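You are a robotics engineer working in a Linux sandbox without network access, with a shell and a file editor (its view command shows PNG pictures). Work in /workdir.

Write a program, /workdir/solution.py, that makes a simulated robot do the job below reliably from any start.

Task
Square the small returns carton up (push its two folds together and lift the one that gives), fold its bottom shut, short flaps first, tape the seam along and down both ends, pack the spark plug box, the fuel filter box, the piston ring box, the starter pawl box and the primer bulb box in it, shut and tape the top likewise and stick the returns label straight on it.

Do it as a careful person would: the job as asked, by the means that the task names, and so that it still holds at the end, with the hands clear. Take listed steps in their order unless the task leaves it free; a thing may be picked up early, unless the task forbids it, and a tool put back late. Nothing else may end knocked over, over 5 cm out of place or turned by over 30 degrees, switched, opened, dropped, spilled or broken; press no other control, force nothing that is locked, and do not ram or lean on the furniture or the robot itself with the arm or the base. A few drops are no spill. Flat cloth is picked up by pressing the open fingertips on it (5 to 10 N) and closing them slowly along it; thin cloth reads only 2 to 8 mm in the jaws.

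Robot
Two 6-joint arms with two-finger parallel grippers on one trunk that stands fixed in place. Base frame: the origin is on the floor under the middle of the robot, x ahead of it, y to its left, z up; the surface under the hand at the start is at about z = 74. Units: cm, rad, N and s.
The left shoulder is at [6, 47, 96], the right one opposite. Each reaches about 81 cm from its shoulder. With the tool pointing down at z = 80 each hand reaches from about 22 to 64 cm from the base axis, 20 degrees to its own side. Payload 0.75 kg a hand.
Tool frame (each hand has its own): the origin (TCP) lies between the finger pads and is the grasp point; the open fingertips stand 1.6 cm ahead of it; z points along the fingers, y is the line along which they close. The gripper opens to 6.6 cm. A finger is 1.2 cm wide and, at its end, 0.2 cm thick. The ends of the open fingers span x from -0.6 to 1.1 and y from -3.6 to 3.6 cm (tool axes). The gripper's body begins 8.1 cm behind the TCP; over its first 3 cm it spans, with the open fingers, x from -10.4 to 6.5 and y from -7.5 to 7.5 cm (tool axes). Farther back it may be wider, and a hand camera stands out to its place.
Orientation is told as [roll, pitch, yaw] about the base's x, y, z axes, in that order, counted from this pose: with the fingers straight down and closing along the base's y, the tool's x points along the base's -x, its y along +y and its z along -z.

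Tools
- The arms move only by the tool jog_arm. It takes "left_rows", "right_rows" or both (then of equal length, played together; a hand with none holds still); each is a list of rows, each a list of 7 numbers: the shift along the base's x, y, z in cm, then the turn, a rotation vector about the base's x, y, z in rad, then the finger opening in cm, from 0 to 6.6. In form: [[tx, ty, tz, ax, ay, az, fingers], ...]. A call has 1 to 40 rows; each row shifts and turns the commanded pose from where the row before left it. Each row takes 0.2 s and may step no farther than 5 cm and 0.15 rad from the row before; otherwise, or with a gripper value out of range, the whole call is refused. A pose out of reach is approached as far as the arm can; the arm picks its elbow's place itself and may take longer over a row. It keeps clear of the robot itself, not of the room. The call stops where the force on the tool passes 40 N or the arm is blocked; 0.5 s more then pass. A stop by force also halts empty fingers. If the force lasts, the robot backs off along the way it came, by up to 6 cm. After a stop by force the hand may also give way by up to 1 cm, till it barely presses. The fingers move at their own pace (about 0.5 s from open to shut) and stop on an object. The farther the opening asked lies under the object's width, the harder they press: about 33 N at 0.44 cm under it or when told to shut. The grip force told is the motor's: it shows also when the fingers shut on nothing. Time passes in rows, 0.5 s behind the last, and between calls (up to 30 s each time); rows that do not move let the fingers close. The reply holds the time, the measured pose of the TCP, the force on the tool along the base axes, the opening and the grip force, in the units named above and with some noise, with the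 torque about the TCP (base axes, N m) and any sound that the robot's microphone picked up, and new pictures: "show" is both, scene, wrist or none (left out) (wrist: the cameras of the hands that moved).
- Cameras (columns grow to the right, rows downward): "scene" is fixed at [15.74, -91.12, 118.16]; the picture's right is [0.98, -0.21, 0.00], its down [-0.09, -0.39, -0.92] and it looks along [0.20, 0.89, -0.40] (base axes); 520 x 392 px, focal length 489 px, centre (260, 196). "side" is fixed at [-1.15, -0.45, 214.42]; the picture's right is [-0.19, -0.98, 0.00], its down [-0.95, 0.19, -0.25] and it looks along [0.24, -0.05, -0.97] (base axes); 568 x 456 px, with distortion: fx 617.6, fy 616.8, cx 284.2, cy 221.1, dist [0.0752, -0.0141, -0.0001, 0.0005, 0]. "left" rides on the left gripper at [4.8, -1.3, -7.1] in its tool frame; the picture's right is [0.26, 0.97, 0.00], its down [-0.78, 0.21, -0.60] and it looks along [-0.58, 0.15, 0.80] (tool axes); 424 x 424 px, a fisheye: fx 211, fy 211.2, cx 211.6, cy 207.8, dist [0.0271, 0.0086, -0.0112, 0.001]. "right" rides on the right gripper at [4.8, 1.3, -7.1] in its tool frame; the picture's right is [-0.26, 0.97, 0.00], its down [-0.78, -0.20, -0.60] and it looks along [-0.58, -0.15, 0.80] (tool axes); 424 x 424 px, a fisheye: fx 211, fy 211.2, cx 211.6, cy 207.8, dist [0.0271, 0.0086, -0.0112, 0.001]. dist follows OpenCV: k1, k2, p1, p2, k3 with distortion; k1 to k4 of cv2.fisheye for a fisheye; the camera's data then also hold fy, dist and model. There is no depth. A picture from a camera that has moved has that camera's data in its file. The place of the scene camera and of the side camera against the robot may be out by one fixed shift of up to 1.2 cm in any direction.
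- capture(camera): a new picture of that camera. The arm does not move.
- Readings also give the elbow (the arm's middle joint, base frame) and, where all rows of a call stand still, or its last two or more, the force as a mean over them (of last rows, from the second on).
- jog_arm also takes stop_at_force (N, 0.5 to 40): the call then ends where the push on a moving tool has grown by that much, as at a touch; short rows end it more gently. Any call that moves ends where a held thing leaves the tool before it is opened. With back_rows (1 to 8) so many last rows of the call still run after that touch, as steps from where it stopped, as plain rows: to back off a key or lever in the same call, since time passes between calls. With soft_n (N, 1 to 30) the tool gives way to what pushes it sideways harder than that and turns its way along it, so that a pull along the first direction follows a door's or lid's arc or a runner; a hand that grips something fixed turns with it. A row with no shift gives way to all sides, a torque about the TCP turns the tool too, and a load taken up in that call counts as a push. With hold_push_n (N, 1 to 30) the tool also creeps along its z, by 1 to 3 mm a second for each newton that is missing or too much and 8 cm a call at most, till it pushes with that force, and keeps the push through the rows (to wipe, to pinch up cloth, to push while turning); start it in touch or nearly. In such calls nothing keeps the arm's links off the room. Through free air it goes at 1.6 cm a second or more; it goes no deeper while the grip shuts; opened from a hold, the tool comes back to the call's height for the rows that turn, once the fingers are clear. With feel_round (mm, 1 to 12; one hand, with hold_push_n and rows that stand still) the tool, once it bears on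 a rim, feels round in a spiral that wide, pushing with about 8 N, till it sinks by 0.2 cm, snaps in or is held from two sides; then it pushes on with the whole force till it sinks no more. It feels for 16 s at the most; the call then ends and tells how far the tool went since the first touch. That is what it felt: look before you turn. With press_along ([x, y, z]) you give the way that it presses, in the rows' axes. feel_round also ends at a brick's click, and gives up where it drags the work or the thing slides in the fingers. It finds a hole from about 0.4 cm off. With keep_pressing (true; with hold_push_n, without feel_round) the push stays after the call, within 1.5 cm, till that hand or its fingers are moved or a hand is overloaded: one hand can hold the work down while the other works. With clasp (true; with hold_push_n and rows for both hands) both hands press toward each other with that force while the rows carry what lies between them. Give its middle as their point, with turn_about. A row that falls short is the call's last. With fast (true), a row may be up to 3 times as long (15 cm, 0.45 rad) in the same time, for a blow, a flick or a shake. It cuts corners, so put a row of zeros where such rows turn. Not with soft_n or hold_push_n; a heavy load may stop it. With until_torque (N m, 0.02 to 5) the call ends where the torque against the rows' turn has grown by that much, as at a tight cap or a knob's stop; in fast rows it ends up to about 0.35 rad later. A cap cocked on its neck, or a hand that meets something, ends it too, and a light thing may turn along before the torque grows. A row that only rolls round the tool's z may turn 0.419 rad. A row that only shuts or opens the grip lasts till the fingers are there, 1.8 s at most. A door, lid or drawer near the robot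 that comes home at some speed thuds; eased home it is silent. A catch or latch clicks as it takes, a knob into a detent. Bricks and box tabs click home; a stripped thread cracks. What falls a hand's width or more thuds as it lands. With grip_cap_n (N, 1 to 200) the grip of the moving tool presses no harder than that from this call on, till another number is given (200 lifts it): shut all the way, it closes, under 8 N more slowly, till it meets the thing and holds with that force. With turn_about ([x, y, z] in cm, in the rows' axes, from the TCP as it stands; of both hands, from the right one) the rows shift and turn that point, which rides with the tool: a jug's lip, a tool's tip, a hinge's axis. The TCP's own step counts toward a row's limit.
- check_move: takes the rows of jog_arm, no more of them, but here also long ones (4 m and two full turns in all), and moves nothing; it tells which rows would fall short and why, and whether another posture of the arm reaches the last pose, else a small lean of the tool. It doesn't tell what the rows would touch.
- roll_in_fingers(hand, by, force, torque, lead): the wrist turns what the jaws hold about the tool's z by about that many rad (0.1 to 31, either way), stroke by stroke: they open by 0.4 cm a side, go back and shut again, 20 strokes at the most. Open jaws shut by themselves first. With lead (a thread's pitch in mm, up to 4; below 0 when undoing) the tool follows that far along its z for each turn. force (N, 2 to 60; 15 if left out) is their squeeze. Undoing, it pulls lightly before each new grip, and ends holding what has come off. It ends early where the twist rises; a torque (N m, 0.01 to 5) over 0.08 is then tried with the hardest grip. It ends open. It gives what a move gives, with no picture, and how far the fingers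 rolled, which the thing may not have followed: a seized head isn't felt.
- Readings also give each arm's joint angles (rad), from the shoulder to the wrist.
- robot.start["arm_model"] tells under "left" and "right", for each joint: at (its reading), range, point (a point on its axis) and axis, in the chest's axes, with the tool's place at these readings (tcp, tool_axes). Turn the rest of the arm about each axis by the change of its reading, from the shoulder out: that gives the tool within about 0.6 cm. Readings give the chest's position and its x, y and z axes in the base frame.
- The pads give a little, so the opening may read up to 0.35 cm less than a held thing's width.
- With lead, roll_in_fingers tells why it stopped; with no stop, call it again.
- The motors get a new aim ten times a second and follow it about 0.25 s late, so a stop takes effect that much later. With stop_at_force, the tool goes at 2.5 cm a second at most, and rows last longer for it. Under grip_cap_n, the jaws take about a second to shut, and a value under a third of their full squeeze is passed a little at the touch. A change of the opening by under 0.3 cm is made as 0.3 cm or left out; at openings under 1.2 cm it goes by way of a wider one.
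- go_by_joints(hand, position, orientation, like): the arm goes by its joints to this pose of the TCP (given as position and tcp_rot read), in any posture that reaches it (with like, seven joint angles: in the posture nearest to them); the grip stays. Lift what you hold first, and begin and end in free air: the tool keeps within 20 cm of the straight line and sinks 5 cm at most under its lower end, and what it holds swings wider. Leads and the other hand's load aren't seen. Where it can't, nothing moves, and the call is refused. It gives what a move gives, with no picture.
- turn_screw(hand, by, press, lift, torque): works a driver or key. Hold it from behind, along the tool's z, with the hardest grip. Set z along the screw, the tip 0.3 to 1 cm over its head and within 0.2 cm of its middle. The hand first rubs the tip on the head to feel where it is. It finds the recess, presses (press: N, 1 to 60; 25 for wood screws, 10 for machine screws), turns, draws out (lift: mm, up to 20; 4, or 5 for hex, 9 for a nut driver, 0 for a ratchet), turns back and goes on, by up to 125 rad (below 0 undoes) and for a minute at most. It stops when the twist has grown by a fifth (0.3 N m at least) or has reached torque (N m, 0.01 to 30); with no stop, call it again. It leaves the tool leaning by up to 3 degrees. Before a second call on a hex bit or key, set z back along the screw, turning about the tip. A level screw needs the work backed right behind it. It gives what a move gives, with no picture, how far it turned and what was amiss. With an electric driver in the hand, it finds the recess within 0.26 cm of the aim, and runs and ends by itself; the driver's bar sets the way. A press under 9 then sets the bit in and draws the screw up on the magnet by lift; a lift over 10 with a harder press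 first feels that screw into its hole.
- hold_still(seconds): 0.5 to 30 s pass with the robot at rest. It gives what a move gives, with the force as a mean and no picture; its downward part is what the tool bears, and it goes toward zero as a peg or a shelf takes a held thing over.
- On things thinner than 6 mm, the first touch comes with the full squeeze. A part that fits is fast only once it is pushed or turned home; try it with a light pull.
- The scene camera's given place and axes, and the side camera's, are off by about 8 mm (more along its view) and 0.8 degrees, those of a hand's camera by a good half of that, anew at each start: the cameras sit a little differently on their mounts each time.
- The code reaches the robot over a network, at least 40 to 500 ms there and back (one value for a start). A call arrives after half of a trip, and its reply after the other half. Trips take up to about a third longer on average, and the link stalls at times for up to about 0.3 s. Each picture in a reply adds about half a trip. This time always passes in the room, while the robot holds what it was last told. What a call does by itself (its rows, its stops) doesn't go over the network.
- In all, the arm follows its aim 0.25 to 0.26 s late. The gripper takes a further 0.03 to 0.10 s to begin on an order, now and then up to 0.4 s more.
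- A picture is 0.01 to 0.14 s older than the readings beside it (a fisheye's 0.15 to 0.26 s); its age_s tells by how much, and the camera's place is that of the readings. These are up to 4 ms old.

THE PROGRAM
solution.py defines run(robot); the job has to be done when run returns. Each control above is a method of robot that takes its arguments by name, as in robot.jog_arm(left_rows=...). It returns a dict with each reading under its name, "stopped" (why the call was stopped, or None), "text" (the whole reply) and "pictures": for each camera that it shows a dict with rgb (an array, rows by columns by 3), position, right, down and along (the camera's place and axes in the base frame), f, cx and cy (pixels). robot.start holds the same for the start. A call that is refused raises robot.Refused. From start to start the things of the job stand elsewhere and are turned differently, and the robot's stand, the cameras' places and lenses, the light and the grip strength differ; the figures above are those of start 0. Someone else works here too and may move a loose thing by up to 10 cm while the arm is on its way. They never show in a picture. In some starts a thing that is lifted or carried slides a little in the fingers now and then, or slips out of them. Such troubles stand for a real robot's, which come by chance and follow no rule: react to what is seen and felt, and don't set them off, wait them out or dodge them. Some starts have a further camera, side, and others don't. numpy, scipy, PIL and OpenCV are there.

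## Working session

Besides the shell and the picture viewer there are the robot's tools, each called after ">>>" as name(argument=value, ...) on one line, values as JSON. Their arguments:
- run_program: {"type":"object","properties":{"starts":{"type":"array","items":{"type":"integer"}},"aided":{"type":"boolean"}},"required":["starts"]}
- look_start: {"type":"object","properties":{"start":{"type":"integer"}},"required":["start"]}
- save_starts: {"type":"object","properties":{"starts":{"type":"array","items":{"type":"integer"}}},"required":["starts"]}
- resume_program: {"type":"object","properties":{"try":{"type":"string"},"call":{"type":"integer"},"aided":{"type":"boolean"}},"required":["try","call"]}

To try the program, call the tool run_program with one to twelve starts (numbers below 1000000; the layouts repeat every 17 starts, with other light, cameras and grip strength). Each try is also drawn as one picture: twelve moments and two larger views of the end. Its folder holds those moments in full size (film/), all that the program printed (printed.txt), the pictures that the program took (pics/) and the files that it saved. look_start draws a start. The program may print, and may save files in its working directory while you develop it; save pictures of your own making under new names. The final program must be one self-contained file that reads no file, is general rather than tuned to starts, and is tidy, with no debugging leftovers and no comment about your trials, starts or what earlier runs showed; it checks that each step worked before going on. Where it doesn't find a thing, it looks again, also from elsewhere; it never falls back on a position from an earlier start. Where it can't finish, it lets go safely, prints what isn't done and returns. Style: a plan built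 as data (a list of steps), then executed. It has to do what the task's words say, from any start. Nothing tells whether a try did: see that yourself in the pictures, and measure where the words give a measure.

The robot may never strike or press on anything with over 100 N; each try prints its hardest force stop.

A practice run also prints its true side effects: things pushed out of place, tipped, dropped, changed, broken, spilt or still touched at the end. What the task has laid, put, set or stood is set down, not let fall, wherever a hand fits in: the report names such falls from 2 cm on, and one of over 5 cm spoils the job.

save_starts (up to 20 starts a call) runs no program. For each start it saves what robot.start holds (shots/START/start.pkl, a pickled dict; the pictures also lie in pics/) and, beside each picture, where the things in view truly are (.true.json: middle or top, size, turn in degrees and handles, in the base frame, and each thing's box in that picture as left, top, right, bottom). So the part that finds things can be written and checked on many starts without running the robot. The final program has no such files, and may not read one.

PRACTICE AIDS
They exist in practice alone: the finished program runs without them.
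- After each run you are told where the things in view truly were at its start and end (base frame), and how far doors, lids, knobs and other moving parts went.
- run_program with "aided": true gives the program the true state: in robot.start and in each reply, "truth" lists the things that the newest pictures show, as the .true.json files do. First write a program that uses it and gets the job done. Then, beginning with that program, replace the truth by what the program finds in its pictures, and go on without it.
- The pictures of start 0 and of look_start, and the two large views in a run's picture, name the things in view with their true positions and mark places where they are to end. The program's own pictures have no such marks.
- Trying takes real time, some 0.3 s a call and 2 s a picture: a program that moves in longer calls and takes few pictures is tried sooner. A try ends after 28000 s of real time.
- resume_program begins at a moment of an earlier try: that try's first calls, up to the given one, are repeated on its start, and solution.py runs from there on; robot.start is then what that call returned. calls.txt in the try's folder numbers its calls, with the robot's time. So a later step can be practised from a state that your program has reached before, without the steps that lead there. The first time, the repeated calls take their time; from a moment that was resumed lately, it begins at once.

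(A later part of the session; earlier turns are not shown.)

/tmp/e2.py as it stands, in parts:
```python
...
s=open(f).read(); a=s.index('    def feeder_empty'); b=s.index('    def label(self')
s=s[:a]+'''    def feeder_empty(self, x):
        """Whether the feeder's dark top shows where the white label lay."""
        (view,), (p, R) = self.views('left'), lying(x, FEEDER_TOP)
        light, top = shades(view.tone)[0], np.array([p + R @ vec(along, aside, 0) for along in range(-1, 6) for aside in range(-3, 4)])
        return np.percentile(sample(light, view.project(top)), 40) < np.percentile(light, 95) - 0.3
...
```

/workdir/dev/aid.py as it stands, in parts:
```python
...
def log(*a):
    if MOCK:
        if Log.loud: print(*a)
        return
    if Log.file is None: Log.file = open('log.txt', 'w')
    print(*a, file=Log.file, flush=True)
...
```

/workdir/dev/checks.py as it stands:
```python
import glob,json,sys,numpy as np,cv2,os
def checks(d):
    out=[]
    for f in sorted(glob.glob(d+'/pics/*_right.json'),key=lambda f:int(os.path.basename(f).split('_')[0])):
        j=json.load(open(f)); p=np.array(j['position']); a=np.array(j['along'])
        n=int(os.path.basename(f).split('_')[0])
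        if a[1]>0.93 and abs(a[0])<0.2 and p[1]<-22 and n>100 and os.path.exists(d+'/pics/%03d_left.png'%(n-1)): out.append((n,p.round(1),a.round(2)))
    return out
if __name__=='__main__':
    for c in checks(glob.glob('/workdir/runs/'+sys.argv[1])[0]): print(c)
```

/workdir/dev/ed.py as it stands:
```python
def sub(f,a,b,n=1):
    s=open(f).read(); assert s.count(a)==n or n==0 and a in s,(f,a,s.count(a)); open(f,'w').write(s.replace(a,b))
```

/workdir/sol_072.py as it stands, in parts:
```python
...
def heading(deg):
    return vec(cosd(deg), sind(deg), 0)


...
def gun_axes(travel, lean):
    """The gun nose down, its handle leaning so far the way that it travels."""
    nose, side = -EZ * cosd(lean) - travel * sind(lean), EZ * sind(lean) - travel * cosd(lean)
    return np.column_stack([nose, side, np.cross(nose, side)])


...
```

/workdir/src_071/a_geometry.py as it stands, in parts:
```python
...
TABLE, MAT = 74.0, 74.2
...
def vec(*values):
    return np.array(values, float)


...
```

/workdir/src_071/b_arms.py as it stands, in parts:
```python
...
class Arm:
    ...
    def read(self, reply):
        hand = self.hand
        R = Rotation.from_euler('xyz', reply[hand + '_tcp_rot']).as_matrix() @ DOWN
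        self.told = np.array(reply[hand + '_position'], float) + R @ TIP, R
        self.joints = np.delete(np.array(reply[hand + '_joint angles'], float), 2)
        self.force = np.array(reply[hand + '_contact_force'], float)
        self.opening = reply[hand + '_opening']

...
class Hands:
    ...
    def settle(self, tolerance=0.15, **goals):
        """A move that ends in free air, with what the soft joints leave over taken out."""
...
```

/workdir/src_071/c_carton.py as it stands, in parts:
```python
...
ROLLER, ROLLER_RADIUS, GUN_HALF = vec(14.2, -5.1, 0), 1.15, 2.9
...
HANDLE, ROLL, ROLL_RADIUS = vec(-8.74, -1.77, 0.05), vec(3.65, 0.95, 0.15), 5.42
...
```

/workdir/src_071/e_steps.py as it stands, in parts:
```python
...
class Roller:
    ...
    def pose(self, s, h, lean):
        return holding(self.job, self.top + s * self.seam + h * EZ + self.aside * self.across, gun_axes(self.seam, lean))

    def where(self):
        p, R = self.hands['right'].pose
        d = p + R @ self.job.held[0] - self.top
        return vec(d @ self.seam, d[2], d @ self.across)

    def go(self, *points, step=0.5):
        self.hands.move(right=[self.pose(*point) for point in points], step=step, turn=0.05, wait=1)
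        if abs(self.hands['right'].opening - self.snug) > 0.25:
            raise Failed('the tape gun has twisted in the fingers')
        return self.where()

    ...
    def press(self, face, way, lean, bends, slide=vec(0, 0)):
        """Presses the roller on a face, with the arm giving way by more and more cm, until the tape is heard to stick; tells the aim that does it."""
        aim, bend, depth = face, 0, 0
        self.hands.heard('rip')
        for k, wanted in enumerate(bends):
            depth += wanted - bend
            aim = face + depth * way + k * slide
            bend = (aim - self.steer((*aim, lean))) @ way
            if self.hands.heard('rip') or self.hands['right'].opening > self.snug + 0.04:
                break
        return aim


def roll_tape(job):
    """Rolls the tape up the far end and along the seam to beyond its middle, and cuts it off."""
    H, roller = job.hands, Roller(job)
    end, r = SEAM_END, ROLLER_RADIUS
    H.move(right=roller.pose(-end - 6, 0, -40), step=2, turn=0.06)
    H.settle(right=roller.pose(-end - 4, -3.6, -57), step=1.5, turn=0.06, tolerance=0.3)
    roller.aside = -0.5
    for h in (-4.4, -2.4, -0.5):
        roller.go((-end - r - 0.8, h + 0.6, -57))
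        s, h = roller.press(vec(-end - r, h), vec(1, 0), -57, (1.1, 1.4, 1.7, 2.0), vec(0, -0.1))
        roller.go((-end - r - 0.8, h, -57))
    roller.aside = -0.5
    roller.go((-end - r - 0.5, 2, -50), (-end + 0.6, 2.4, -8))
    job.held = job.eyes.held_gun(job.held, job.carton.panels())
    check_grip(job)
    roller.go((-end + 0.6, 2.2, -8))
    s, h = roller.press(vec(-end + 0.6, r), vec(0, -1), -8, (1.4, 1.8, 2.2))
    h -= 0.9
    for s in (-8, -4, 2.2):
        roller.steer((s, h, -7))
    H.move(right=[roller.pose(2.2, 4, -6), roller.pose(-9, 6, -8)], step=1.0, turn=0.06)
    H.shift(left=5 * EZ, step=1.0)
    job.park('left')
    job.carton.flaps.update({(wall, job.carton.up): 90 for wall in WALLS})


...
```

>>> run_program(starts=[94,97], aided=true)

```text
start 94: the program ran to its end; ended at 958 s after 396 calls; force stops 0; side effects: none; picture: runs/073_start94/film.png
truly, at the start (base frame, cm): small returns carton middle [48.3, 4.8, 74.4], turned -102.0 degrees; spark plug box middle [37.6, 31.2, 75.3], turned 34.0 degrees; small returns carton inside top [44.0, 5.8, 82.0], turned -102.0 degrees; fuel filter box middle [46.5, 29.9, 75.7], turned -96.0 degrees; piston ring box middle [31.6, -23.7, 75.0], turned -168.0 degrees; starter pawl box middle [37.1, -32.1, 75.2], turned -93.0 degrees; primer bulb box middle [47.7, -24.9, 75.6], turned -89.0 degrees; returns label middle [60.0, 33.9, 81.5], turned -71.0 degrees; small returns carton back bottom flap middle [36.4, -7.9, 75.3], turned to 0.0 degrees (shut 90.0, open 0.0); small returns carton right bottom flap middle [36.0, -11.4, 74.6], turned to -0.0 degrees (shut 90.0, open 0.0); small returns carton back wall middle [45.1, -9.8, 75.3], turned to 178.0 degrees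 (shut 90.0, open 0.0); small returns carton back top flap middle [53.8, -11.7, 75.3], turned to 0.0 degrees (shut 90.0, open 0.0); small returns carton front bottom flap middle [39.6, 6.7, 74.4], turned to 0.0 degrees (shut 90.0, open 0.0); small returns carton left bottom flap middle [40.8, 10.1, 75.0], turned to 0.0 degrees (shut 90.0, open 0.0); small returns carton left wall middle [49.1, 8.3, 75.0], turned to 2.0 degrees (shut 90.0, open 0.0); small returns carton front top flap middle [57.0, 2.9, 74.4], turned to 0.0 degrees (shut 90.0, open 0.0)
truly, at the end (base frame, cm): small returns carton middle [36.6, -2.5, 86.8], turned -56.0 degrees; spark plug box middle [37.6, 31.2, 75.3], turned 34.0 degrees; small returns carton inside top [43.0, 1.8, 91.3], turned -56.0 degrees; fuel filter box middle [46.5, 29.9, 75.7], turned -96.0 degrees; piston ring box middle [31.6, -23.7, 75.0], turned -168.0 degrees; starter pawl box middle [37.1, -32.1, 75.2], turned -93.0 degrees; primer bulb box middle [47.7, -24.9, 75.6], turned -89.0 degrees; returns label middle [60.0, 33.9, 81.5], turned -71.0 degrees; small returns carton left bottom flap middle [38.9, 7.7, 91.4], turned to 91.1 degrees (shut 90.0, open 0.0); small returns carton left wall middle [36.9, 10.9, 86.8], turned to 88.3 degrees (shut 90.0, open 0.0); small returns carton front bottom flap middle [39.8, -0.4, 91.9], turned to 90.4 degrees (shut 90.0, open 0.0); small returns carton right bottom flap middle [47.3, -4.5, 91.4], turned to 92.5 degrees (shut 90.0, open 0.0); small returns carton back bottom flap middle [46.4, 3.5, 91.9], turned to 90.4 degrees (shut 90.0, open 0.0); small returns carton right wall middle [49.3, -7.7, 86.8], turned to 88.3 degrees (shut 90.0, open 0.0); small returns carton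 left top flap middle [36.9, 10.9, 78.4], turned to 0.0 degrees (shut 90.0, open 0.0); small returns carton back wall middle [49.6, 5.7, 86.8], turned to 91.7 degrees (shut 90.0, open 0.0)
truly, parts that move: small returns carton back bottom flap turns from 90 (shut) to 0 (open) degrees: 0 at the start, -1.5 to 90.4 on the way, 90.4 at the end; small returns carton right bottom flap turns from 90 (shut) to 0 (open) degrees: -0 at the start, -0 to 153.2 on the way, 92.5 at the end; small returns carton back wall turns from 90 (shut) to 0 (open) degrees: 178 at the start, 45 to 178 on the way, 91.7 at the end; small returns carton back top flap turns from 90 (shut) to 0 (open) degrees: 0 at the start, -0.7 to 1.3 on the way, 1.3 at the end; small returns carton front bottom flap turns from 90 (shut) to 0 (open) degrees: 0 at the start, -1.4 to 90.4 on the way, 90.4 at the end; small returns carton left bottom flap turns from 90 (shut) to 0 (open) degrees: 0 at the start, 0 to 148 on the way, 91.1 at the end; small returns carton left wall turns from 90 (shut) to 0 (open) degrees: 2 at the start, 2 to 135 on the way, 88.3 at the end; small returns carton front top flap turns from 90 (shut) to 0 (open) degrees: 0 at the start, -0.2 to 0 on the way, -0.2 at the end
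Trying to tape the bottom seam: the tape does not stick all along the seam.
ready[mat [47.  1.]] stand[a73] square[a99] short1[/89/92; /90/93] long1[/53/48] 
GAVE UP tape1 #394: ...######|###......; ...######|###......; ...######|###...... END tape1 #396 t957

start 97: the program ran to its end; ended at 1599 s after 813 calls; force stops 0; side effects: none; picture: runs/073_start97/film.png
truly, at the start (base frame, cm): small returns carton middle [46.9, 3.4, 74.4], turned -99.0 degrees; spark plug box middle [33.7, 37.6, 75.3], turned 95.0 degrees; small returns carton inside top [42.5, 4.1, 82.0], turned -99.0 degrees; fuel filter box middle [43.1, 39.8, 75.7], turned 118.0 degrees; piston ring box middle [33.6, -28.5, 75.0], turned -3.0 degrees; starter pawl box middle [36.0, -36.9, 75.2], turned -170.0 degrees; primer bulb box middle [35.7, -45.6, 75.6], turned 133.0 degrees; returns label middle [62.3, 34.2, 81.5], turned -98.0 degrees; small returns carton back bottom flap middle [35.7, -10.0, 75.3], turned to 0.0 degrees (shut 90.0, open 0.0); small returns carton left bottom flap middle [39.0, 8.2, 75.0], turned to 0.0 degrees (shut 90.0, open 0.0); small returns carton back wall middle [44.4, -11.4, 75.3], turned to 178.0 degrees (shut 90.0, open 0.0); small returns carton front bottom flap middle [38.1, 4.8, 74.4], turned to 0.0 degrees (shut 90.0, open 0.0); small returns carton left wall middle [47.4, 6.8, 75.0], turned to 2.0 degrees (shut 90.0, open 0.0); small returns carton back top flap middle [53.2, -12.9, 75.3], turned to 0.0 degrees (shut 90.0, open 0.0); small returns carton left top flap middle [55.8, 5.5, 75.0], turned to 0.0 degrees (shut 90.0, open 0.0); small returns carton front top flap middle [55.6, 1.9, 74.4], turned to 0.0 degrees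 (shut 90.0, open 0.0)
truly, at the end (base frame, cm): small returns carton middle [48.6, 6.6, 79.4], turned -58.0 degrees; small returns carton inside top [42.1, 2.6, 75.0], turned -58.0 degrees; fuel filter box middle [43.2, 6.4, 76.5], turned -147.0 degrees; piston ring box middle [35.4, 5.5, 75.9], turned -55.0 degrees; starter pawl box middle [41.9, -5.0, 76.1], turned -146.0 degrees; primer bulb box middle [38.2, 0.0, 76.1], turned 31.0 degrees; returns label middle [39.5, 0.8, 84.7], turned -147.0 degrees; small returns carton left top flap middle [38.4, 8.6, 83.9], turned to 92.8 degrees (shut 90.0, open 0.0); small returns carton back top flap middle [39.1, 0.0, 84.5], turned to 90.3 degrees (shut 90.0, open 0.0); small returns carton right top flap middle [46.0, -4.0, 84.1], turned to 90.0 degrees (shut 90.0, open 0.0); small returns carton left wall middle [36.3, 11.8, 79.4], turned to 87.8 degrees (shut 90.0, open 0.0); small returns carton back wall middle [35.8, -2.0, 79.4], turned to 92.2 degrees (shut 90.0, open 0.0); small returns carton front top flap middle [45.4, 4.6, 84.5], turned to 90.3 degrees (shut 90.0, open 0.0); small returns carton right wall middle [48.1, -7.2, 79.4], turned to 87.8 degrees (shut 90.0, open 0.0); small returns carton left bottom flap middle [38.4, 8.6, 74.7], turned to 89.7 degrees (shut 90.0, open 0.0); small returns carton back bottom flap middle [39.1, 0.0, 74.4], turned to 90.0 degrees (shut 90.0, open 0.0)
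truly, parts that move: small returns carton back bottom flap turns from 90 (shut) to 0 (open) degrees: 0 at the start, -1.5 to 90.4 on the way, 90 at the end; small returns carton left bottom flap turns from 90 (shut) to 0 (open) degrees: 0 at the start, 0 to 146.4 on the way, 89.7 at the end; small returns carton back wall turns from 90 (shut) to 0 (open) degrees: 178 at the start, 45 to 178 on the way, 92.2 at the end; small returns carton front bottom flap turns from 90 (shut) to 0 (open) degrees: 0 at the start, -1.4 to 90.4 on the way, 90 at the end; small returns carton left wall turns from 90 (shut) to 0 (open) degrees: 2 at the start, 2 to 135 on the way, 87.8 at the end; small returns carton back top flap turns from 90 (shut) to 0 (open) degrees: 0 at the start, -46.4 to 90.4 on the way, 90.3 at the end; small returns carton left top flap turns from 90 (shut) to 0 (open) degrees: 0 at the start, 0 to 153.5 on the way, 92.8 at the end; small returns carton front top flap turns from 90 (shut) to 0 (open) degrees: 0 at the start, -49.1 to 90.4 on the way, 90.3 at the end
Trying to pack the spark plug box: stopped in row 5 (left hand): the held thing left the tool; the commanded pose is now the measured one.
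Trying to tape the top seam: stopped in row 9 (right hand): the held thing left the tool; the commanded pose is now the measured one.
ready[mat [47.  1.]] stand[a70] square[a99] short1[/84/92; /90/93] long1[/53/50] tape1[ok|###......; ok|ok] spread[/-21/-22] spark[#350 stopped in row 5 (left hand): the held thing left the tool;  ] short2[/53/-0; /53/55; MISSEEN [0. 0.] yaw-0 ang-0 flap-4 s0.52; /89/93] long2[/53/51] tape2[ok|####....#; #695 stopped in row 9 (right hand): the held thing left the tool; ; 72,-29,-65,77,-0,0; 62,-30,10,77,-0,-0; ok|ok] END label3 #813 t1598
```

```bash
cd /workdir && grep -n "GUN\|gun" runs/073_start94/log.txt | cut -c1-200 | head -20; grep -n "roller\|ROLL" dev/aid.py | head; awk '/^#1[5-9][0-9] |^#20[0-9] |^   [a-zA-Z]/' runs/073_start94/log.txt | sed -n '/^#15[0-9] /,/^#20[0-9] /p' | cut -c1-190 | head -90
```

```text
40:   mat [47.   0.7 74.2] shift [ 0.  -0.3  0. ] {'flat carton': array([ 46.7,  -2.7, -12.3]), 'tape gun': array([ 58.4, -31.4,  10. ]), 'label': array([59.9, 33.6, 18.3]), 'spark plug box': array([3
179:   THING tape gun [ 58.4 -31.4  10. ] -> [ 58.4 -31.4  10.3] error [ 0.  -0.1  0.3]
184:   THING tape gun [ 58.4 -31.4  10.3] -> [ 58.4 -31.4  10. ] error [ 0.  -0.1 -0. ]
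256:   THING tape gun [ 58.4 -31.4  10. ] -> [ 57.9 -31.1   9.2] error [ 0.   0.  -0.8]
277:   THING tape gun [ 57.9 -31.1   9.2] -> [ 58.  -31.2   9.9] error [ 0.1 -0.1 -0.1]
282:   THING tape gun [ 58.  -31.2   9.9] -> [ 57.9 -31.2   9.9] error [ 0.  -0.1 -0.1]
361:   THING tape gun [ 58.4 -31.4  10. ] -> [ 57.7 -31.2  10.6] error [-0.  -0.  -0.4]
382:   THING tape gun [ 57.7 -31.2  10.6] -> [ 57.6 -31.2  10.3] error [-0.1 -0.  -0.7]
389:   THING tape gun [ 57.6 -31.2  10.3] -> [ 57.7 -31.3  10.8] error [-0.  -0.1 -0.2]
460:   THING tape gun [ 58.4 -31.4  10. ] -> [ 58.1 -31.5   8.5] error [ 0.   0.  -0.5]
481:   THING tape gun [ 58.1 -31.5   8.5] -> [ 58.1 -31.6   9. ] error [ 0. -0.  0.]
485:   THING tape gun [ 58.1 -31.6   9. ] -> [ 58.1 -31.6   9. ] error [ 0.  -0.1 -0. ]
559:   THING tape gun [ 58.4 -31.4  10. ] -> [ 58.2 -31.6   9.9] error [-0.   0.1 -0.1]
116:    t = t and (S.T @ (t[0] + t[1] @ ROLLER - q), S.T @ t[1])
168:        if t and c: d = t[0] + t[1] @ ROLLER - c.top - Log.shift; line += ' true %s carton moved %s %.1f' % (np.round([d @ c.seam, d[2], d @ c.across], 2).tolist(), c.p + Log.shift - job.carton.p, azimuth(c.seam) - azimuth(job.carton.seam))
254:        G = true_gun(T, fallen(at_rest((0, 0, t['yaw']), roll))[1])[1]; e = Rotation.from_matrix(G).as_euler('ZYX', degrees=True); m = c + Log.shift + G @ ROLL
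#150 t430 jog r[ 61.6 -25.4  96.8] e[-0.4  0.   0.3] r1 F[-2  0 -1] o2.18  
#151 t431 jog r[ 61.9 -25.3  96.8] e[-0.   0.1  0.3] r0 F[-5 -2 -2] o2.18  
#152 t433 jog r[ 60.4 -24.   96.1] e[-0.   0.  -0.2] r0 F[ 6  1 -7] o2.18  
#153 t435 jog r[ 59.8 -23.3  95.8] e[ 0.4 -0.9  0.1] r1 F[ 3 -4 -2] o2.22  
#154 t437 jog r[ 59.6 -22.9  95.7] e[ 0.4 -0.9  0.1] r1 F[ 2 -5 -1] o2.26  
#155 t439 jog r[ 60.6 -24.   95.6] e[ 0.1 -0.1 -0. ] r0 F[-4 -1 -2] o2.26  
#156 t441 jog r[ 60.8 -24.2  98.2] e[ 0.2 -0.3 -0.1] r0 F[ 1  0 -9] o2.26  
#157 t443 jog r[ 59.8 -22.9  97.8] e[ 0.3 -0.5  0. ] r1 F[ 4 -3 -2] o2.26  
#158 t445 jog r[ 60.5 -23.9  97.8] e[ 0.  -0.   0.1] r0 F[-5 -1 -2] o2.26  
#159 t447 jog r[ 60.7 -24.1 100. ] e[ 0.1 -0.2 -0.2] r0 F[ 0  0 -8] o2.26  
#160 t448 jog r[ 59.8 -22.9  99.5] e[ 0.3 -0.6 -0.1] r1 F[ 5 -2 -4] o2.26  
#161 t450 jog r[ 60.7 -23.8  99.8] e[ 0.1 -0.   0.1] r0 F[-5 -1 -3] o2.26  
#162 t459 jog r[ 53.  -12.6 112.8] e[ 0.1  0.1 -0. ] r1 F[ 0  1 -8] o2.18  
#163 t461 jog r[ 51.9 -11.3 113.9] e[ 0.   0.1 -0.1] r1 F[ 0  0 -9] o2.18  
#164 view left
#165 view right
   HELD [20.5  3.4 -0.9] [ 0.  -1.5 -0.5] support 0.41 true [20.3  3.4 -0.9] [ 0.4 -1.5 -0.2]
#166 t464 jog r[ 52.  -11.4 113.8] e[ 0.   0.1 -0.1] r1 F[ 1  1 -7] o2.18  
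#167 t466 jog r[ 52.  -11.6 112.5] e[ 0.  -0.2  1.1] r3 F[1 0 4] o2.18  heard: rip
#168 t468 jog r[ 50.3  -9.1 112.4] e[ 0.1 -0.2  1.8] r4 F[-1 -4  4] o2.18  heard: rip
#169 t471 jog r[ 48.1  -5.9 112.4] e[ 0.2 -0.2  1.7] r4 F[-1 -4  3] o2.18  heard: rip
#170 t475 jog r[ 44.5  -1.  112.3] e[ 0.2 -0.3  1.6] r4 F[-2 -5  4] o2.18  heard: rip, rip
#171 t479 jog r[ 50.8 -10.  117.3] e[ 0.   0.2 -0.4] r1 F[ 5  4 -4] o2.18  heard: snap
#172 t481 jog l[37.   9.2 95.1] e[0.  0.1 0.1] r0 F[ 1  0 -3] o6.59  
#173 t483 jog l[ 31.7  22.  106. ] e[0.  0.1 0.1] r0 F[ 4 -3  1] o6.59  
#174 t486 jog r[ 56.8 -17.8 116.8] e[0.  0.  0.1] r1 F[-4 -2 -6] o2.18  
#175 view left
#176 view right
   HELD [20.4  3.7 -1.2] [-0.3 -0.9  0.4] support 0.46 true [20.3  3.8 -1.4] [-1.7 -0.6  0.9]
#177 t490 jog r[ 60.2 -31.2 104.7] e[-0.   0.3  0. ] r1 F[-7  0 -4] o2.18  
#178 t493 jog r[ 55.5 -32.6  95.2] e[-0.   0.   0.1] r2 F[-6  1 -2] o2.18  
#179 t494 jog r[ 55.5 -32.6  93.1] e[-0.   0.   0.1] r2 F[-4  2 -2] o2.18  
#180 t504 jog r[ 52.5 -33.9  76. ] e[-0.1  0.2  0.1] r1 F[0 0 0] o2.18  
#181 t505 jog r[ 52.5 -34.   75.9] e[-0.1  0.2  0.1] r0 F[ 2  0 -1] o2.18  
#182 t506 jog r[ 52.4 -34.   75.8] e[-0.2  0.2 -0. ] r0 F[-3  0  1] o5.00  
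#183 t508 jog r[ 52.5 -35.1  89.9] e[-0.1  0.3  0.1] r1 F[ 0  0 -4] o5.00  
#184 view right
   refit support 0.56
   THING tape gun [ 58.4 -31.4  10. ] -> [ 57.9 -31.1   9.2] error [ 0.   0.  -0.8]
#185 t513 jog r[ 54.1 -17.3 115.9] e[-0.   0.2 -0. ] r1 F[5 2 0] o6.59  
#186 t515 go_ r[ 50.7 -19.5 113.6] e[-3.4 -2.  -2.4] r26 F[ 4  2 -1] o6.59  
#187 t518 jog r[ 31.9 -16.9 105.9] e[ 0.3 -0.  -0.1] r0 F[3 3 0] o6.59  
#188 view left
#189 view right
   SEEN [42.   2.3 86.8] az122.9 a88.7 tilt0 fb90 rb90 bb90 lb90 support 0.44 
   TRUE [42.   2.7 86.8] az122.6 a88.1 tilt0 fb90 rb92 bb90 lb90 
   GUESS [41.6  2.2 86.8] az123.8 a88.1 tilt0 fb90 rb90 bb90 lb90
#190 view left
#191 view right
   rather -> False 0.1s
#192 t522 jog r[ 49.8 -20.8 106.4] e[-0.7  0.1  0.3] r1 F[-7 -2 -3] o6.59  
#193 view left
#194 view right
#195 t528 jog r[ 74.8 -34.6 112.1] e[0.4 0.2 0.1] r1 F[1 1 2] o6.59  
#196 t529 go_ r[ 73.2 -28.1 111.3] e[-1.1  6.6 -0.7] r23 F[0 0 2] o6.59  
#197 t533 jog r[ 53. -35.  89.] e[ 0.5  0.1 -0.4] r1 F[2 1 0] o6.59  
#198 view right
   refit support 0.56
   THING tape gun [ 57.9 -31.1   9.2] -> [ 58.  -31.2   9.9] error [ 0.1 -0.1 -0.1]
#199 t536 jog r[ 52.7 -34.5  81.6] e[ 0.2 -0.   0.3] r1 F[ 0 -1  1] o4.18  
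#200 t537 jog r[ 52.4 -34.4  81.4] e[-0.1  0.1  0. ] r1 F[-1  0  2] o4.18  
```

```bash
cd /workdir && sed -n 160,172p dev/aid.py | cut -c1-260; cat > dev/t13.py <<'E'
import glob,re,sys,numpy as np
num=lambda s:[float(x) for x in re.findall(r'-?\d+\.?\d*',s)]
for d in sorted(sum((glob.glob('/workdir/runs/%s_start*'%a) for a in sys.argv[1:]),[])):
    try: L=open(d+'/log.txt').read().split('\n')
    except: continue
    held=[i for i,l in enumerate(L) if l.startswith('   HELD')]
    for a,b in zip(held,held[1:]):
        J=[l for l in L[a:b] if ' jog r[' in l]
        if len(J)<10: continue
        # wall part
        def f(l):
            r=num(l.split(' r[')[1].split(' o')[0]); return r,float(l.split(' o')[-1][:4]),l.count('rip')
        if not any('rip' in l or True for l in J): continue
        W=[f(l) for l in J]
        if max(abs(w[0][2]-W[0][0][2]) for w in W)>30 or W[-1][0][2]<100: continue
        nxt=[l for l in L[b:b+14] if ' jog r[' in l]
        T=[f(l) for l in nxt]; T=[t for t in T if t[0][5]>0.6]
        wall=[w for w in W if np.hypot(w[0][3],w[0][4])>0.5 and w[0][4]<-0.3]
        if not T: continue
        print(d[14:].replace('_start',':'),'o%.2f'%W[0][1],'wall',' '.join('%.1f%s%s'%(np.hypot(w[0][3],w[0][4]),'*'*w[2],'(+%d)'%round(100*(w[1]-W[0][1])) if w[1]-W[0][1]>0.025 else '') for w in wall),'| top',' '.join('%.1f/%d%s'%(t[0][5],t[0][9],'*'*t[2]) for t in T))
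E
python dev/t13.py 071 073 | cut -c1-170
```

```text
    note('mat', job.eyes.mat[:2].round(), *['MIS %s %s' % (n, e - Log.shift) for n, e in E.items() if e is not None and (norm((e - Log.shift)[:2]) > 0.4 or abs(e[2]) > 3)])
_go = Roller.go
def go(self, *points, **k):
    m = _go(self, *points, **k); job = self.job
    if MOCK: return m
    line = '     cmd %s aside %.1f kin %s Mz %.2f' % (np.array(points[-1]), self.aside, np.round(m, 2).tolist(), job.hands['right'].pose[1][:, 2] @ Log.last['right_moment'])
    if TRACE:
        job.eyes.views('left'); T = seen(); t = true_gun(T, job.hands['right'].pose[1] @ job.held[1]); c = true_carton(job.carton, T)
        if t and c: d = t[0] + t[1] @ ROLLER - c.top - Log.shift; line += ' true %s carton moved %s %.1f' % (np.round([d @ c.seam, d[2], d @ c.across], 2).tolist(), c.p + Log.shift - job.carton.p, azimuth(c.seam) - azimuth(job.carton.seam))
    log(line)
    return m
Roller.go = go

071:62 o2.18 wall 0.9 1.1 1.3(+3) 1.3(+6) | top 1.3/5* 1.8/4* 1.9/4* 1.8/4**
071:62 o2.18 wall 1.2*(+3) 1.2*(+3) 1.1*(+3) | top 1.1/5* 1.8/3* 1.8/3** 1.7/4**
071:62 o2.18 wall 1.0 1.2* 0.9 1.3* 0.9 1.2*(+3) | top 1.2/4* 1.9/6* 1.8/5* 1.8/5**
071:62 o2.18 wall 1.3**(+3) 1.3*(+3) 1.2*(+3) | top 1.2/4* 1.8/5* 1.8/4* 1.8/5**
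071:64 o2.17 wall 1.0* 0.9* 1.0* | top 1.4/5* 2.1/4* 2.0/4* 2.0/3**
071:64 o2.17 wall 1.3* 1.4* 1.3* | top 1.2/5* 1.9/5* 1.9/4* 1.8/5**
071:64 o2.17 wall 1.5* 1.5* 1.5* | top 1.0/6* 1.7/7* 1.7/6* 1.7/6***
071:64 o2.17 wall 1.8* 1.7* 1.7* | top 1.1/4* 1.9/6* 1.8/6* 1.8/5**
071:66 o2.18 wall 1.0*(+3) 1.0*(+6) 0.9*(+6) | top 1.2/4* 1.9/4* 1.8/4* 1.9/3**
071:66 o2.18 wall 1.2*(+6) 1.3(+6) 1.2*(+9) | top 1.3/6* 1.9/6* 1.9/4* 1.8/5**
071:66 o2.18 wall 1.1**(+6) 1.1*(+6) 1.1*(+9) | top 1.2/6* 1.6/6* 1.6/6* 1.6/6**
071:66 o2.18 wall 1.4**(+12) 1.3*(+12) 1.3*(+12) | top 1.2/4* 1.9/6* 1.8/5** 1.8/6**
071:69 o2.18 wall 1.3* 1.3* 1.3* | top 1.2/5* 1.8/5* 1.8/5* 1.8/4**
071:69 o2.18 wall 1.7* 1.5* 1.5* | top 1.3/5* 1.9/6* 1.9/4* 1.9/5**
071:69 o2.18 wall 1.5* 1.5* 1.5* | top 1.2/5* 1.8/5* 1.8/6** 1.8/5**
071:69 o2.18 wall 1.7** 1.7*(+6) 1.7*(+9) 0.5(+9) | top 1.3/6* 2.0/7* 2.0/5* 2.0/7**
071:74 o2.18 wall 1.1* 1.0* 0.9* | top 1.1/4* 1.8/4* 1.7/4* 1.7/3**
071:74 o2.18 wall 1.3* 1.2*(+3) 1.2*(+3) | top 0.9/3* 1.7/4* 1.7/3** 1.6/1**
071:74 o2.18 wall 1.3** 1.3* 1.3* | top 1.1/5* 1.8/6* 1.8/6** 1.7/5**
071:74 o2.18 wall 1.3**(+3) 1.2*(+3) 1.2*(+3) | top 0.9/5* 1.6/5* 1.6/5** 1.6/5**
071:77 o2.18 wall 1.1* 1.2* 1.1* | top 0.9/4* 1.7/3* 1.6/2* 1.6/2**
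071:77 o2.18 wall 1.3*(+8) 1.2*(+8) 1.1*(+8) | top 0.9/3* 1.6/5* 1.7/3* 1.6/3**
071:77 o2.18 wall 1.2** 1.1* 1.0*(+4) | top 1.1/4* 1.9/5* 1.9/4* 1.8/4**
071:77 o2.18 wall 1.6**(+8) 1.5*(+8) 1.4*(+8) | top 1.1/5* 1.6/6* 1.6/5** 1.6/5**
071:78 o2.17 wall 1.2* 1.2* 1.1* | top 1.2/5* 1.9/4* 1.9/4* 1.9/3**
071:78 o2.17 wall 1.5* 1.5* 1.4* | top 1.1/4* 1.8/4* 1.8/5** 1.8/4**
071:78 o2.17 wall 1.4* 1.3* 1.3* | top 1.2/6* 1.9/6* 1.9/7* 1.9/5**
071:78 o2.17 wall 1.8* 1.8* 1.6*(+3) | top 1.3/5* 1.9/7* 1.9/6* 1.9/7**
071:80 o2.18 wall 1.3* 1.3* 1.2* | top 1.0/5* 1.7/4* 1.7/5* 1.7/4***
071:80 o2.18 wall 1.7* 1.6* 1.5* | top 1.1/5* 1.7/5* 1.8/4* 1.8/4**
071:80 o2.18 wall 1.5* 1.4* 1.5* | top 1.2/5* 1.8/6* 1.8/6** 1.8/6**
071:80 o2.18 wall 1.9* 1.8* 1.8* | top 1.2/5* 1.9/5* 1.8/6* 1.8/6**
071:82 o2.17 wall 0.9* 0.9* 0.9* | top 1.1/4* 1.8/4* 1.8/3* 1.8/2**
071:82 o2.17 wall 1.3*(+3) 1.1*(+6) 1.1*(+6) | top 1.2/5* 1.8/5* 1.8/5** 1.8/4**
071:82 o2.17 wall 1.2* 1.1*(+3) 1.0*(+3) | top 1.3/4* 2.0/5* 2.0/6* 1.9/5**
071:82 o2.17 wall 1.1**(+12) 1.1*(+12) 1.1*(+12) | top 1.2/4* 1.8/6* 1.8/4* 1.8/4**
071:85 o2.18 wall 1.0* 1.0* 1.0* | top 1.2/7* 2.0/6* 1.9/5* 1.9/5**
071:85 o2.18 wall 1.4* 1.4* 1.3* | top 1.0/4* 1.7/4* 1.7/4* 1.7/4***
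071:85 o2.18 wall 1.5* 1.5* 1.5* | top 1.2/5* 1.9/5* 1.9/5* 1.9/6**
071:85 o2.18 wall 1.6** 1.6* 1.5* | top 1.4/6 1.6/6 2.0/7 2.5/8* 2.5/8** 2.5/8**
071:87 o2.17 wall 1.1* 1.1* 1.0* | top 1.1/4* 1.8/3* 1.8/4* 1.8/3**
071:87 o2.17 wall 1.3(+10) 1.3*(+10) 1.3*(+10) 0.7(+10) 0.6(+7) | top 1.0/5* 1.6/2* 1.7/4* 1.7/3**
071:87 o2.17 wall 1.3*(+3) 1.2*(+3) 1.3(+3) 1.4(+7) | top 1.2/6* 1.8/5* 1.8/3** 1.8/4**
071:87 o2.17 wall 1.1* 1.0* 1.1* | top 1.4/5* 2.1/6** 2.1/7* 2.1/4**
071:87 o2.17 wall 1.3**(+7) 1.2*(+7) 1.1*(+10) | top 1.2/5* 1.8/6* 1.8/6** 1.7/5**
073:94 o2.18 wall 1.0(+4) 1.0(+8) 0.6(+8) 0.7(+8) | top 1.1/4* 1.8/4* 1.7/3* 1.6/4**
073:94 o2.18 wall 1.1(+8) 1.0(+8) 0.9(+8) | top 1.1/4* 1.8/3* 1.7/3* 1.8/3**
073:94 o2.18 wall 0.9(+8) 0.9(+11) 0.9(+11) | top 1.2/4* 1.8/4* 1.8/3* 1.8/3**
073:94 o2.18 wall 0.5 0.9(+8) 0.9(+8) 0.8(+11) | top 1.1/5* 1.6/3* 1.6/3** 1.5/2**
073:97 o2.18 wall 1.2* 1.1* 1.1* | top 1.1/6* 1.8/5* 1.7/4* 1.7/4**
073:97 o2.18 wall 1.3* 1.3* 1.3* | top 1.4/6* 1.9/5* 1.9/5* 1.9/5**
073:97 o2.18 wall 0.6(+442) 0.6(+442) | top 0.7/-2
073:97 o2.18 wall 1.3* 1.3* 1.3* | top 1.2/5* 1.8/5* 1.8/6* 1.8/6**
073:97 o2.18 wall 1.7** 1.5* 1.7* | top 1.2/5 1.5/6 1.9/8 2.0/9** 2.0/8* 2.0/6**Traceback (most recent call last):
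  File "/workdir/dev/t13.py", line 17, in <module>
    T=[f(l) for l in nxt]; T=[t for t in T if t[0][5]>0.6]
       ~^^^
  File "/workdir/dev/t13.py", line 12, in f
    r=num(l.split(' r[')[1].split(' o')[0]); return r,float(l.split(' o')[-1][:4]),l.count('rip')
                                                      ~~~~~^^^^^^^^^^^^^^^^^^^^^^^
ValueError: could not convert string to float: 'ne '
```

```bash
cd /workdir && sed -n '/^#149 /,/^#162 /p' runs/073_start94/log.txt | cut -c1-130; grep -n "def gun_parts" -B8 -A12 src/*.py | cut -c1-200
```

```text
#149 t428 jog r[ 61.1 -24.5 105.5] e[-0.2 -0.1  0.2] r1 F[ 1  2 -2] o2.18  
#150 t430 jog r[ 61.6 -25.4  96.8] e[-0.4  0.   0.3] r1 F[-2  0 -1] o2.18  
#151 t431 jog r[ 61.9 -25.3  96.8] e[-0.   0.1  0.3] r0 F[-5 -2 -2] o2.18  
#152 t433 jog r[ 60.4 -24.   96.1] e[-0.   0.  -0.2] r0 F[ 6  1 -7] o2.18  
     cmd [-13.3  -3.8 -57. ] aside -0.5 kin [-13.26, -3.98, -0.55] Mz -0.26
#153 t435 jog r[ 59.8 -23.3  95.8] e[ 0.4 -0.9  0.1] r1 F[ 3 -4 -2] o2.22  
     cmd [-11.4  -4.4 -57. ] aside -0.5 kin [-12.4, -4.45, -0.16] Mz -0.46
#154 t437 jog r[ 59.6 -22.9  95.7] e[ 0.4 -0.9  0.1] r1 F[ 2 -5 -1] o2.26  
     cmd [-11.   -4.5 -57. ] aside -0.4 kin [-12.01, -4.56, -0.06] Mz -0.51
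#155 t439 jog r[ 60.6 -24.   95.6] e[ 0.1 -0.1 -0. ] r0 F[-4 -1 -2] o2.26  
     cmd [-13.3  -4.5 -57. ] aside -0.3 kin [-13.38, -4.52, -0.21] Mz -0.25
#156 t441 jog r[ 60.8 -24.2  98.2] e[ 0.2 -0.3 -0.1] r0 F[ 1  0 -9] o2.26  
     cmd [-13.3  -1.8 -57. ] aside -0.3 kin [-13.66, -1.91, -0.15] Mz -0.24
#157 t443 jog r[ 59.8 -22.9  97.8] e[ 0.3 -0.5  0. ] r1 F[ 4 -3 -2] o2.26  
     cmd [-11.4  -2.4 -57. ] aside -0.3 kin [-12.03, -2.46, -0.01] Mz -0.49
#158 t445 jog r[ 60.5 -23.9  97.8] e[ 0.  -0.   0.1] r0 F[-5 -1 -2] o2.26  
     cmd [-13.3  -2.4 -57. ] aside -0.3 kin [-13.3, -2.26, -0.31] Mz -0.22
#159 t447 jog r[ 60.7 -24.1 100. ] e[ 0.1 -0.2 -0.2] r0 F[ 0  0 -8] o2.26  
     cmd [-13.3   0.1 -57. ] aside -0.3 kin [-13.5, -0.1, -0.23] Mz -0.25
#160 t448 jog r[ 59.8 -22.9  99.5] e[ 0.3 -0.6 -0.1] r1 F[ 5 -2 -4] o2.26  
     cmd [-11.4  -0.5 -57. ] aside -0.3 kin [-12.03, -0.57, -0.17] Mz -0.37
#161 t450 jog r[ 60.7 -23.8  99.8] e[ 0.1 -0.   0.1] r0 F[-5 -1 -3] o2.26  
     cmd [-13.3  -0.5 -57. ] aside -0.2 kin [-13.38, -0.41, -0.07] Mz -0.20
#162 t459 jog r[ 53.  -12.6 112.8] e[ 0.1  0.1 -0. ] r1 F[ 0  1 -8] o2.18  
src/d2_fit.py-142-
src/d2_fit.py-143-
src/d2_fit.py-144-def folded(c, flap, angle):
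src/d2_fit.py-145-    moved = copy.copy(c)
src/d2_fit.py-146-    moved.flaps = {**c.flaps, flap: angle}
src/d2_fit.py-147-    return moved
src/d2_fit.py-148-
src/d2_fit.py-149-
src/d2_fit.py:150:def gun_parts(p, G):
src/d2_fit.py-151-    return {'handle': Solid(p + G @ HANDLE, G, (12.75, 2.0, 3.1)), 'roll': Drum(p + G @ ROLL, G, (2 * ROLL_RADIUS, 2 * ROLL_RADIUS, 4.77)),
src/d2_fit.py-152-            'hub': Drum(p + G @ (ROLL + 2.41 * EZ), G, (7.58, 7.58, 0.2)), 'roller': Drum(p + G @ ROLLER, G, (2.34, 2.34, 5.0))}
src/d2_fit.py-153-
src/d2_fit.py-154-
src/d2_fit.py-155-def lying(x, height):
src/d2_fit.py-156-    return vec(x[0], x[1], height), rot(EZ, x[2])
src/d2_fit.py-157-
src/d2_fit.py-158-
src/d2_fit.py-159-def fallen(x):
src/d2_fit.py-160-    """The gun's pose for x: its roll's place, its turn, its roll's height, how far its nose points up and how far it is rolled about its length."""
src/d2_fit.py-161-    G = rot(EZ, x[2]) @ rot(EY, -x[4]) @ rot(EX, x[5])
src/d2_fit.py-162-    return vec(x[0], x[1], x[3]) - G @ ROLL, G
```

```bash
cd /workdir && grep -n "^HANDLE\|^ROLL\|^GUN_\|ROLL_RADIUS =" src/*.py | cut -c1-220; python - <<'E'
import sol_072 as s, numpy as np
for top in (84.65,92.05):
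  for h in (-4.4,-2.4,-.5):
    print(top,h,[(l,round(top+h+(s.gun_axes(s.heading(122),-l)@(s.ROLL-s.ROLLER))[2]-s.ROLL_RADIUS-74.2,1)) for l in (57,60,63,66,69,72,76)])
E
grep -h "true \[" runs/06[0-9]_*/log.txt | grep "cmd" | grep -- "-57" | head -12 | cut -c1-170
```

```text
src/c_carton.py:83:ROLLER, ROLLER_RADIUS, GUN_HALF = vec(14.2, -5.1, 0), 1.15, 2.9
src/c_carton.py:84:GUN_GRASP, GUN_WIDTH, GUN_MASS = vec(-6.0, -1.7, -1.9), 2.2, 0.45
src/c_carton.py:85:HANDLE, ROLL, ROLL_RADIUS = vec(-8.74, -1.77, 0.05), vec(3.65, 0.95, 0.15), 5.42
src/e_steps.py:438:GUN_HELD = (ROLLER - GUN_GRASP) * vec(1, -1, -1), np.diag([1.0, -1, -1])  # the roller's place and the gun's axes in the hand
84.65 -4.4 [(57, np.float64(1.3)), (60, np.float64(0.7)), (63, np.float64(0.0)), (66, np.float64(-0.6)), (69, np.float64(-1.2)), (72, np.float64(-1.9)), (76, np.float64(-2.7))]
84.65 -2.4 [(57, np.float64(3.3)), (60, np.float64(2.7)), (63, np.float64(2.0)), (66, np.float64(1.4)), (69, np.float64(0.8)), (72, np.float64(0.1)), (76, np.float64(-0.7))]
84.65 -0.5 [(57, np.float64(5.2)), (60, np.float64(4.6)), (63, np.float64(3.9)), (66, np.float64(3.3)), (69, np.float64(2.7)), (72, np.float64(2.0)), (76, np.float64(1.2))]
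92.05 -4.4 [(57, np.float64(8.7)), (60, np.float64(8.1)), (63, np.float64(7.4)), (66, np.float64(6.8)), (69, np.float64(6.2)), (72, np.float64(5.5)), (76, np.float64(4.7))]
92.05 -2.4 [(57, np.float64(10.7)), (60, np.float64(10.1)), (63, np.float64(9.4)), (66, np.float64(8.8)), (69, np.float64(8.2)), (72, np.float64(7.5)), (76, np.float64(6.7))]
92.05 -0.5 [(57, np.float64(12.6)), (60, np.float64(12.0)), (63, np.float64(11.3)), (66, np.float64(10.7)), (69, np.float64(10.1)), (72, np.float64(9.4)), (76, np.float64(8.6))]
```

```bash
cd /workdir && python - <<'E'
import sys; sys.path.insert(0,'dev')
from ed import sub
f='src/e_steps.py'
sub(f,"""    def where(self):
        p, R = self.hands['right'].pose""","""    def flattest(self, h):
        \"\"\"The lean at the far wall: as near level as the roll's room above the mat allows, since a slanted gun prises the jaws open.\"\"\"
        room = lambda lean: self.top[2] + h + (gun_axes(self.seam, lean) @ (ROLL - ROLLER))[2] - ROLL_RADIUS - MAT
        return next((lean for lean in range(-72, -55) if room(lean) > 0.85), -55)

    def where(self):
        p, R = self.hands['right'].pose""")
sub(f,"""        aim, bend, depth = face, 0, 0
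""","""        aim, bend, depth, before = face, 0, 0, self.hands['right'].opening
""")
sub(f,"self.hands['right'].opening > self.snug + 0.04:","self.hands['right'].opening > before + 0.06:")
sub(f,"""    H.settle(right=roller.pose(-end - 4, -3.6, -57), step=1.5, turn=0.06, tolerance=0.3)
    roller.aside = -0.5
    for h in (-4.4, -2.4, -0.5):
        roller.go((-end - r - 0.8, h + 0.6, -57))
        s, h = roller.press(vec(-end - r, h), vec(1, 0), -57, (1.1, 1.4, 1.7, 2.0), vec(0, -0.1))
        roller.go((-end - r - 0.8, h, -57))
""","""    H.settle(right=roller.pose(-end - 4, -3.6, roller.flattest(-4.4)), step=1.5, turn=0.06, tolerance=0.3)
    roller.aside = -0.5
    for h in (-4.4, -2.4, -0.5):
        lean = roller.flattest(h)
        roller.go((-end - r - 0.8, h + 0.6, lean))
        s, h = roller.press(vec(-end - r, h), vec(1, 0), lean, (1.0, 1.3, 1.6, 1.9), vec(0, -0.1))
        roller.go((-end - r - 0.8, h, lean))
""")
E
./mk.sh none 0 0 && sh dry.sh 1 3 0 5 9 10 | cut -c1-400
```

```text
3: open[label1.5; prime1.1] square[lim1.4; plat0.3] tape1[ok|.........; ok|ok; lim1.3] over[prime1.2] spark[grasp 1.2 0 24 -8 ] starter[grasp 1.2 180 24 8 ; plat1.2] tape2[ok|.........; ok|ok; lim1.3] END label3 #451 t1156
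1: open[tape 1.0; spark0.6; prime1.0] stand[spark0.6] tape1[ok|.........; ok|ok; lim1.3] over[prime1.3] spark[label1.1] fuel[grasp 1.2 189 24 -8 ] primer[grasp 1.2 0 18 0 ] tape2[ok|.........; ok|ok; lim1.3] END label3 #447 t1156
0:   File "/workdir/mock.py", line 7, in <module>
    mat,places=pickle.load(open('view/layouts.pkl','rb'))[int(sys.argv[1])]
               ~~~~~~~~~~~~~~~~~~~~~~~~~~~~~~~~~~~~~~~~~~^^^^^^^^^^^^^^^^^^
KeyError: 0
9: open[fuel 0.5; prime0.6] tape1[ok|.........; ok|ok; lim1.2] over[fuel 1.1] fuel[label1.5] tape2[ok|.........; ok|ok; lim1.2] END label3 #447 t1143
5: tape1[ok|.........; ok|ok; lim1.2] starter[grasp 1.2 180 24 -8 ; prime1.3] tape2[ok|.........; ok|ok; lim1.2] END label3 #447 t1167
10: open[pisto1.1; prime0.4] tape1[ok|.........; ok|ok; lim1.2] over[label0.1] spark[grasp 0.4 180 30 0 ; lim1.1; label-0.0; fuel 0.8] tape2[ok|.........; ok|ok; lim1.2] END label3 #448 t1155
```

```bash
cd /workdir; for d in runs/06[4-9]_* runs/07*; do [ -f $d/log.txt ] || continue; if grep -q "FALLEN\|fallen gun is not" $d/log.txt; then echo "$(basename $d): $(grep -m1 FALLEN $d/log.txt | sed 's/.*true //; s/ [0-9]*s .*//' | tr -s ' ' | cut -c1-50) n=$(grep -c FALLEN $d/log.txt) $(grep 'bring the tape' $d/printed.txt | sed 's/.*back: //' | sort | uniq -c | tr -s ' ' | tr '\n' ';' | cut -c1-170) $(grep -o 'GAVE UP [a-z0-9]*' $d/printed.txt)"; fi; done; ls dev/*drop* 2>/dev/null
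```

```text
064_start34: (np.float64(4.464270714530578), 'overturned tape g n=4  GAVE UP tape1
065_start34: (np.float64(24.685561746263797), 'overturned tape  n=3  GAVE UP tape1
066_start1: [ 53.3 -12.6 113.6 79.8 -69. 89.8] n=3  GAVE UP tape1
066_start2: [ 61.3 -26.4 -10.7 77.5 -6.2 3.3] n=5  GAVE UP tape1
066_start3: [ 53. -25.4 149.8 79.3 20.7 -90. ] n=13  
066_start4: [ 50.8 -31.3 -94.2 77.1 0. 0. ] n=12  GAVE UP tape1
066_start5: None n=3  GAVE UP tape1
066_start6: [ 59.3 -50.2 166. 76.9 4.9 176.5] n=2  GAVE UP tape1
067_start5: [ 56.6 -41.6 -177.3 76.8 3.9 -178.9] n=14  GAVE UP tape1
070_start63: [ 58.8 -29.3 1.1 77.1 -0. 0. ] n=1  
071_start76: [ 66.3 -48.4 145. 76.9 5.8 -178.5] n=18  10 the fallen gun is not to be seen.; 2 the jaws do not shut on the fallen gun.; GAVE UP tape1
073_start97: [ 71.8 -28.7 -65.1 77.1 -0. 0. ] n=2  
dev/drop.py
```

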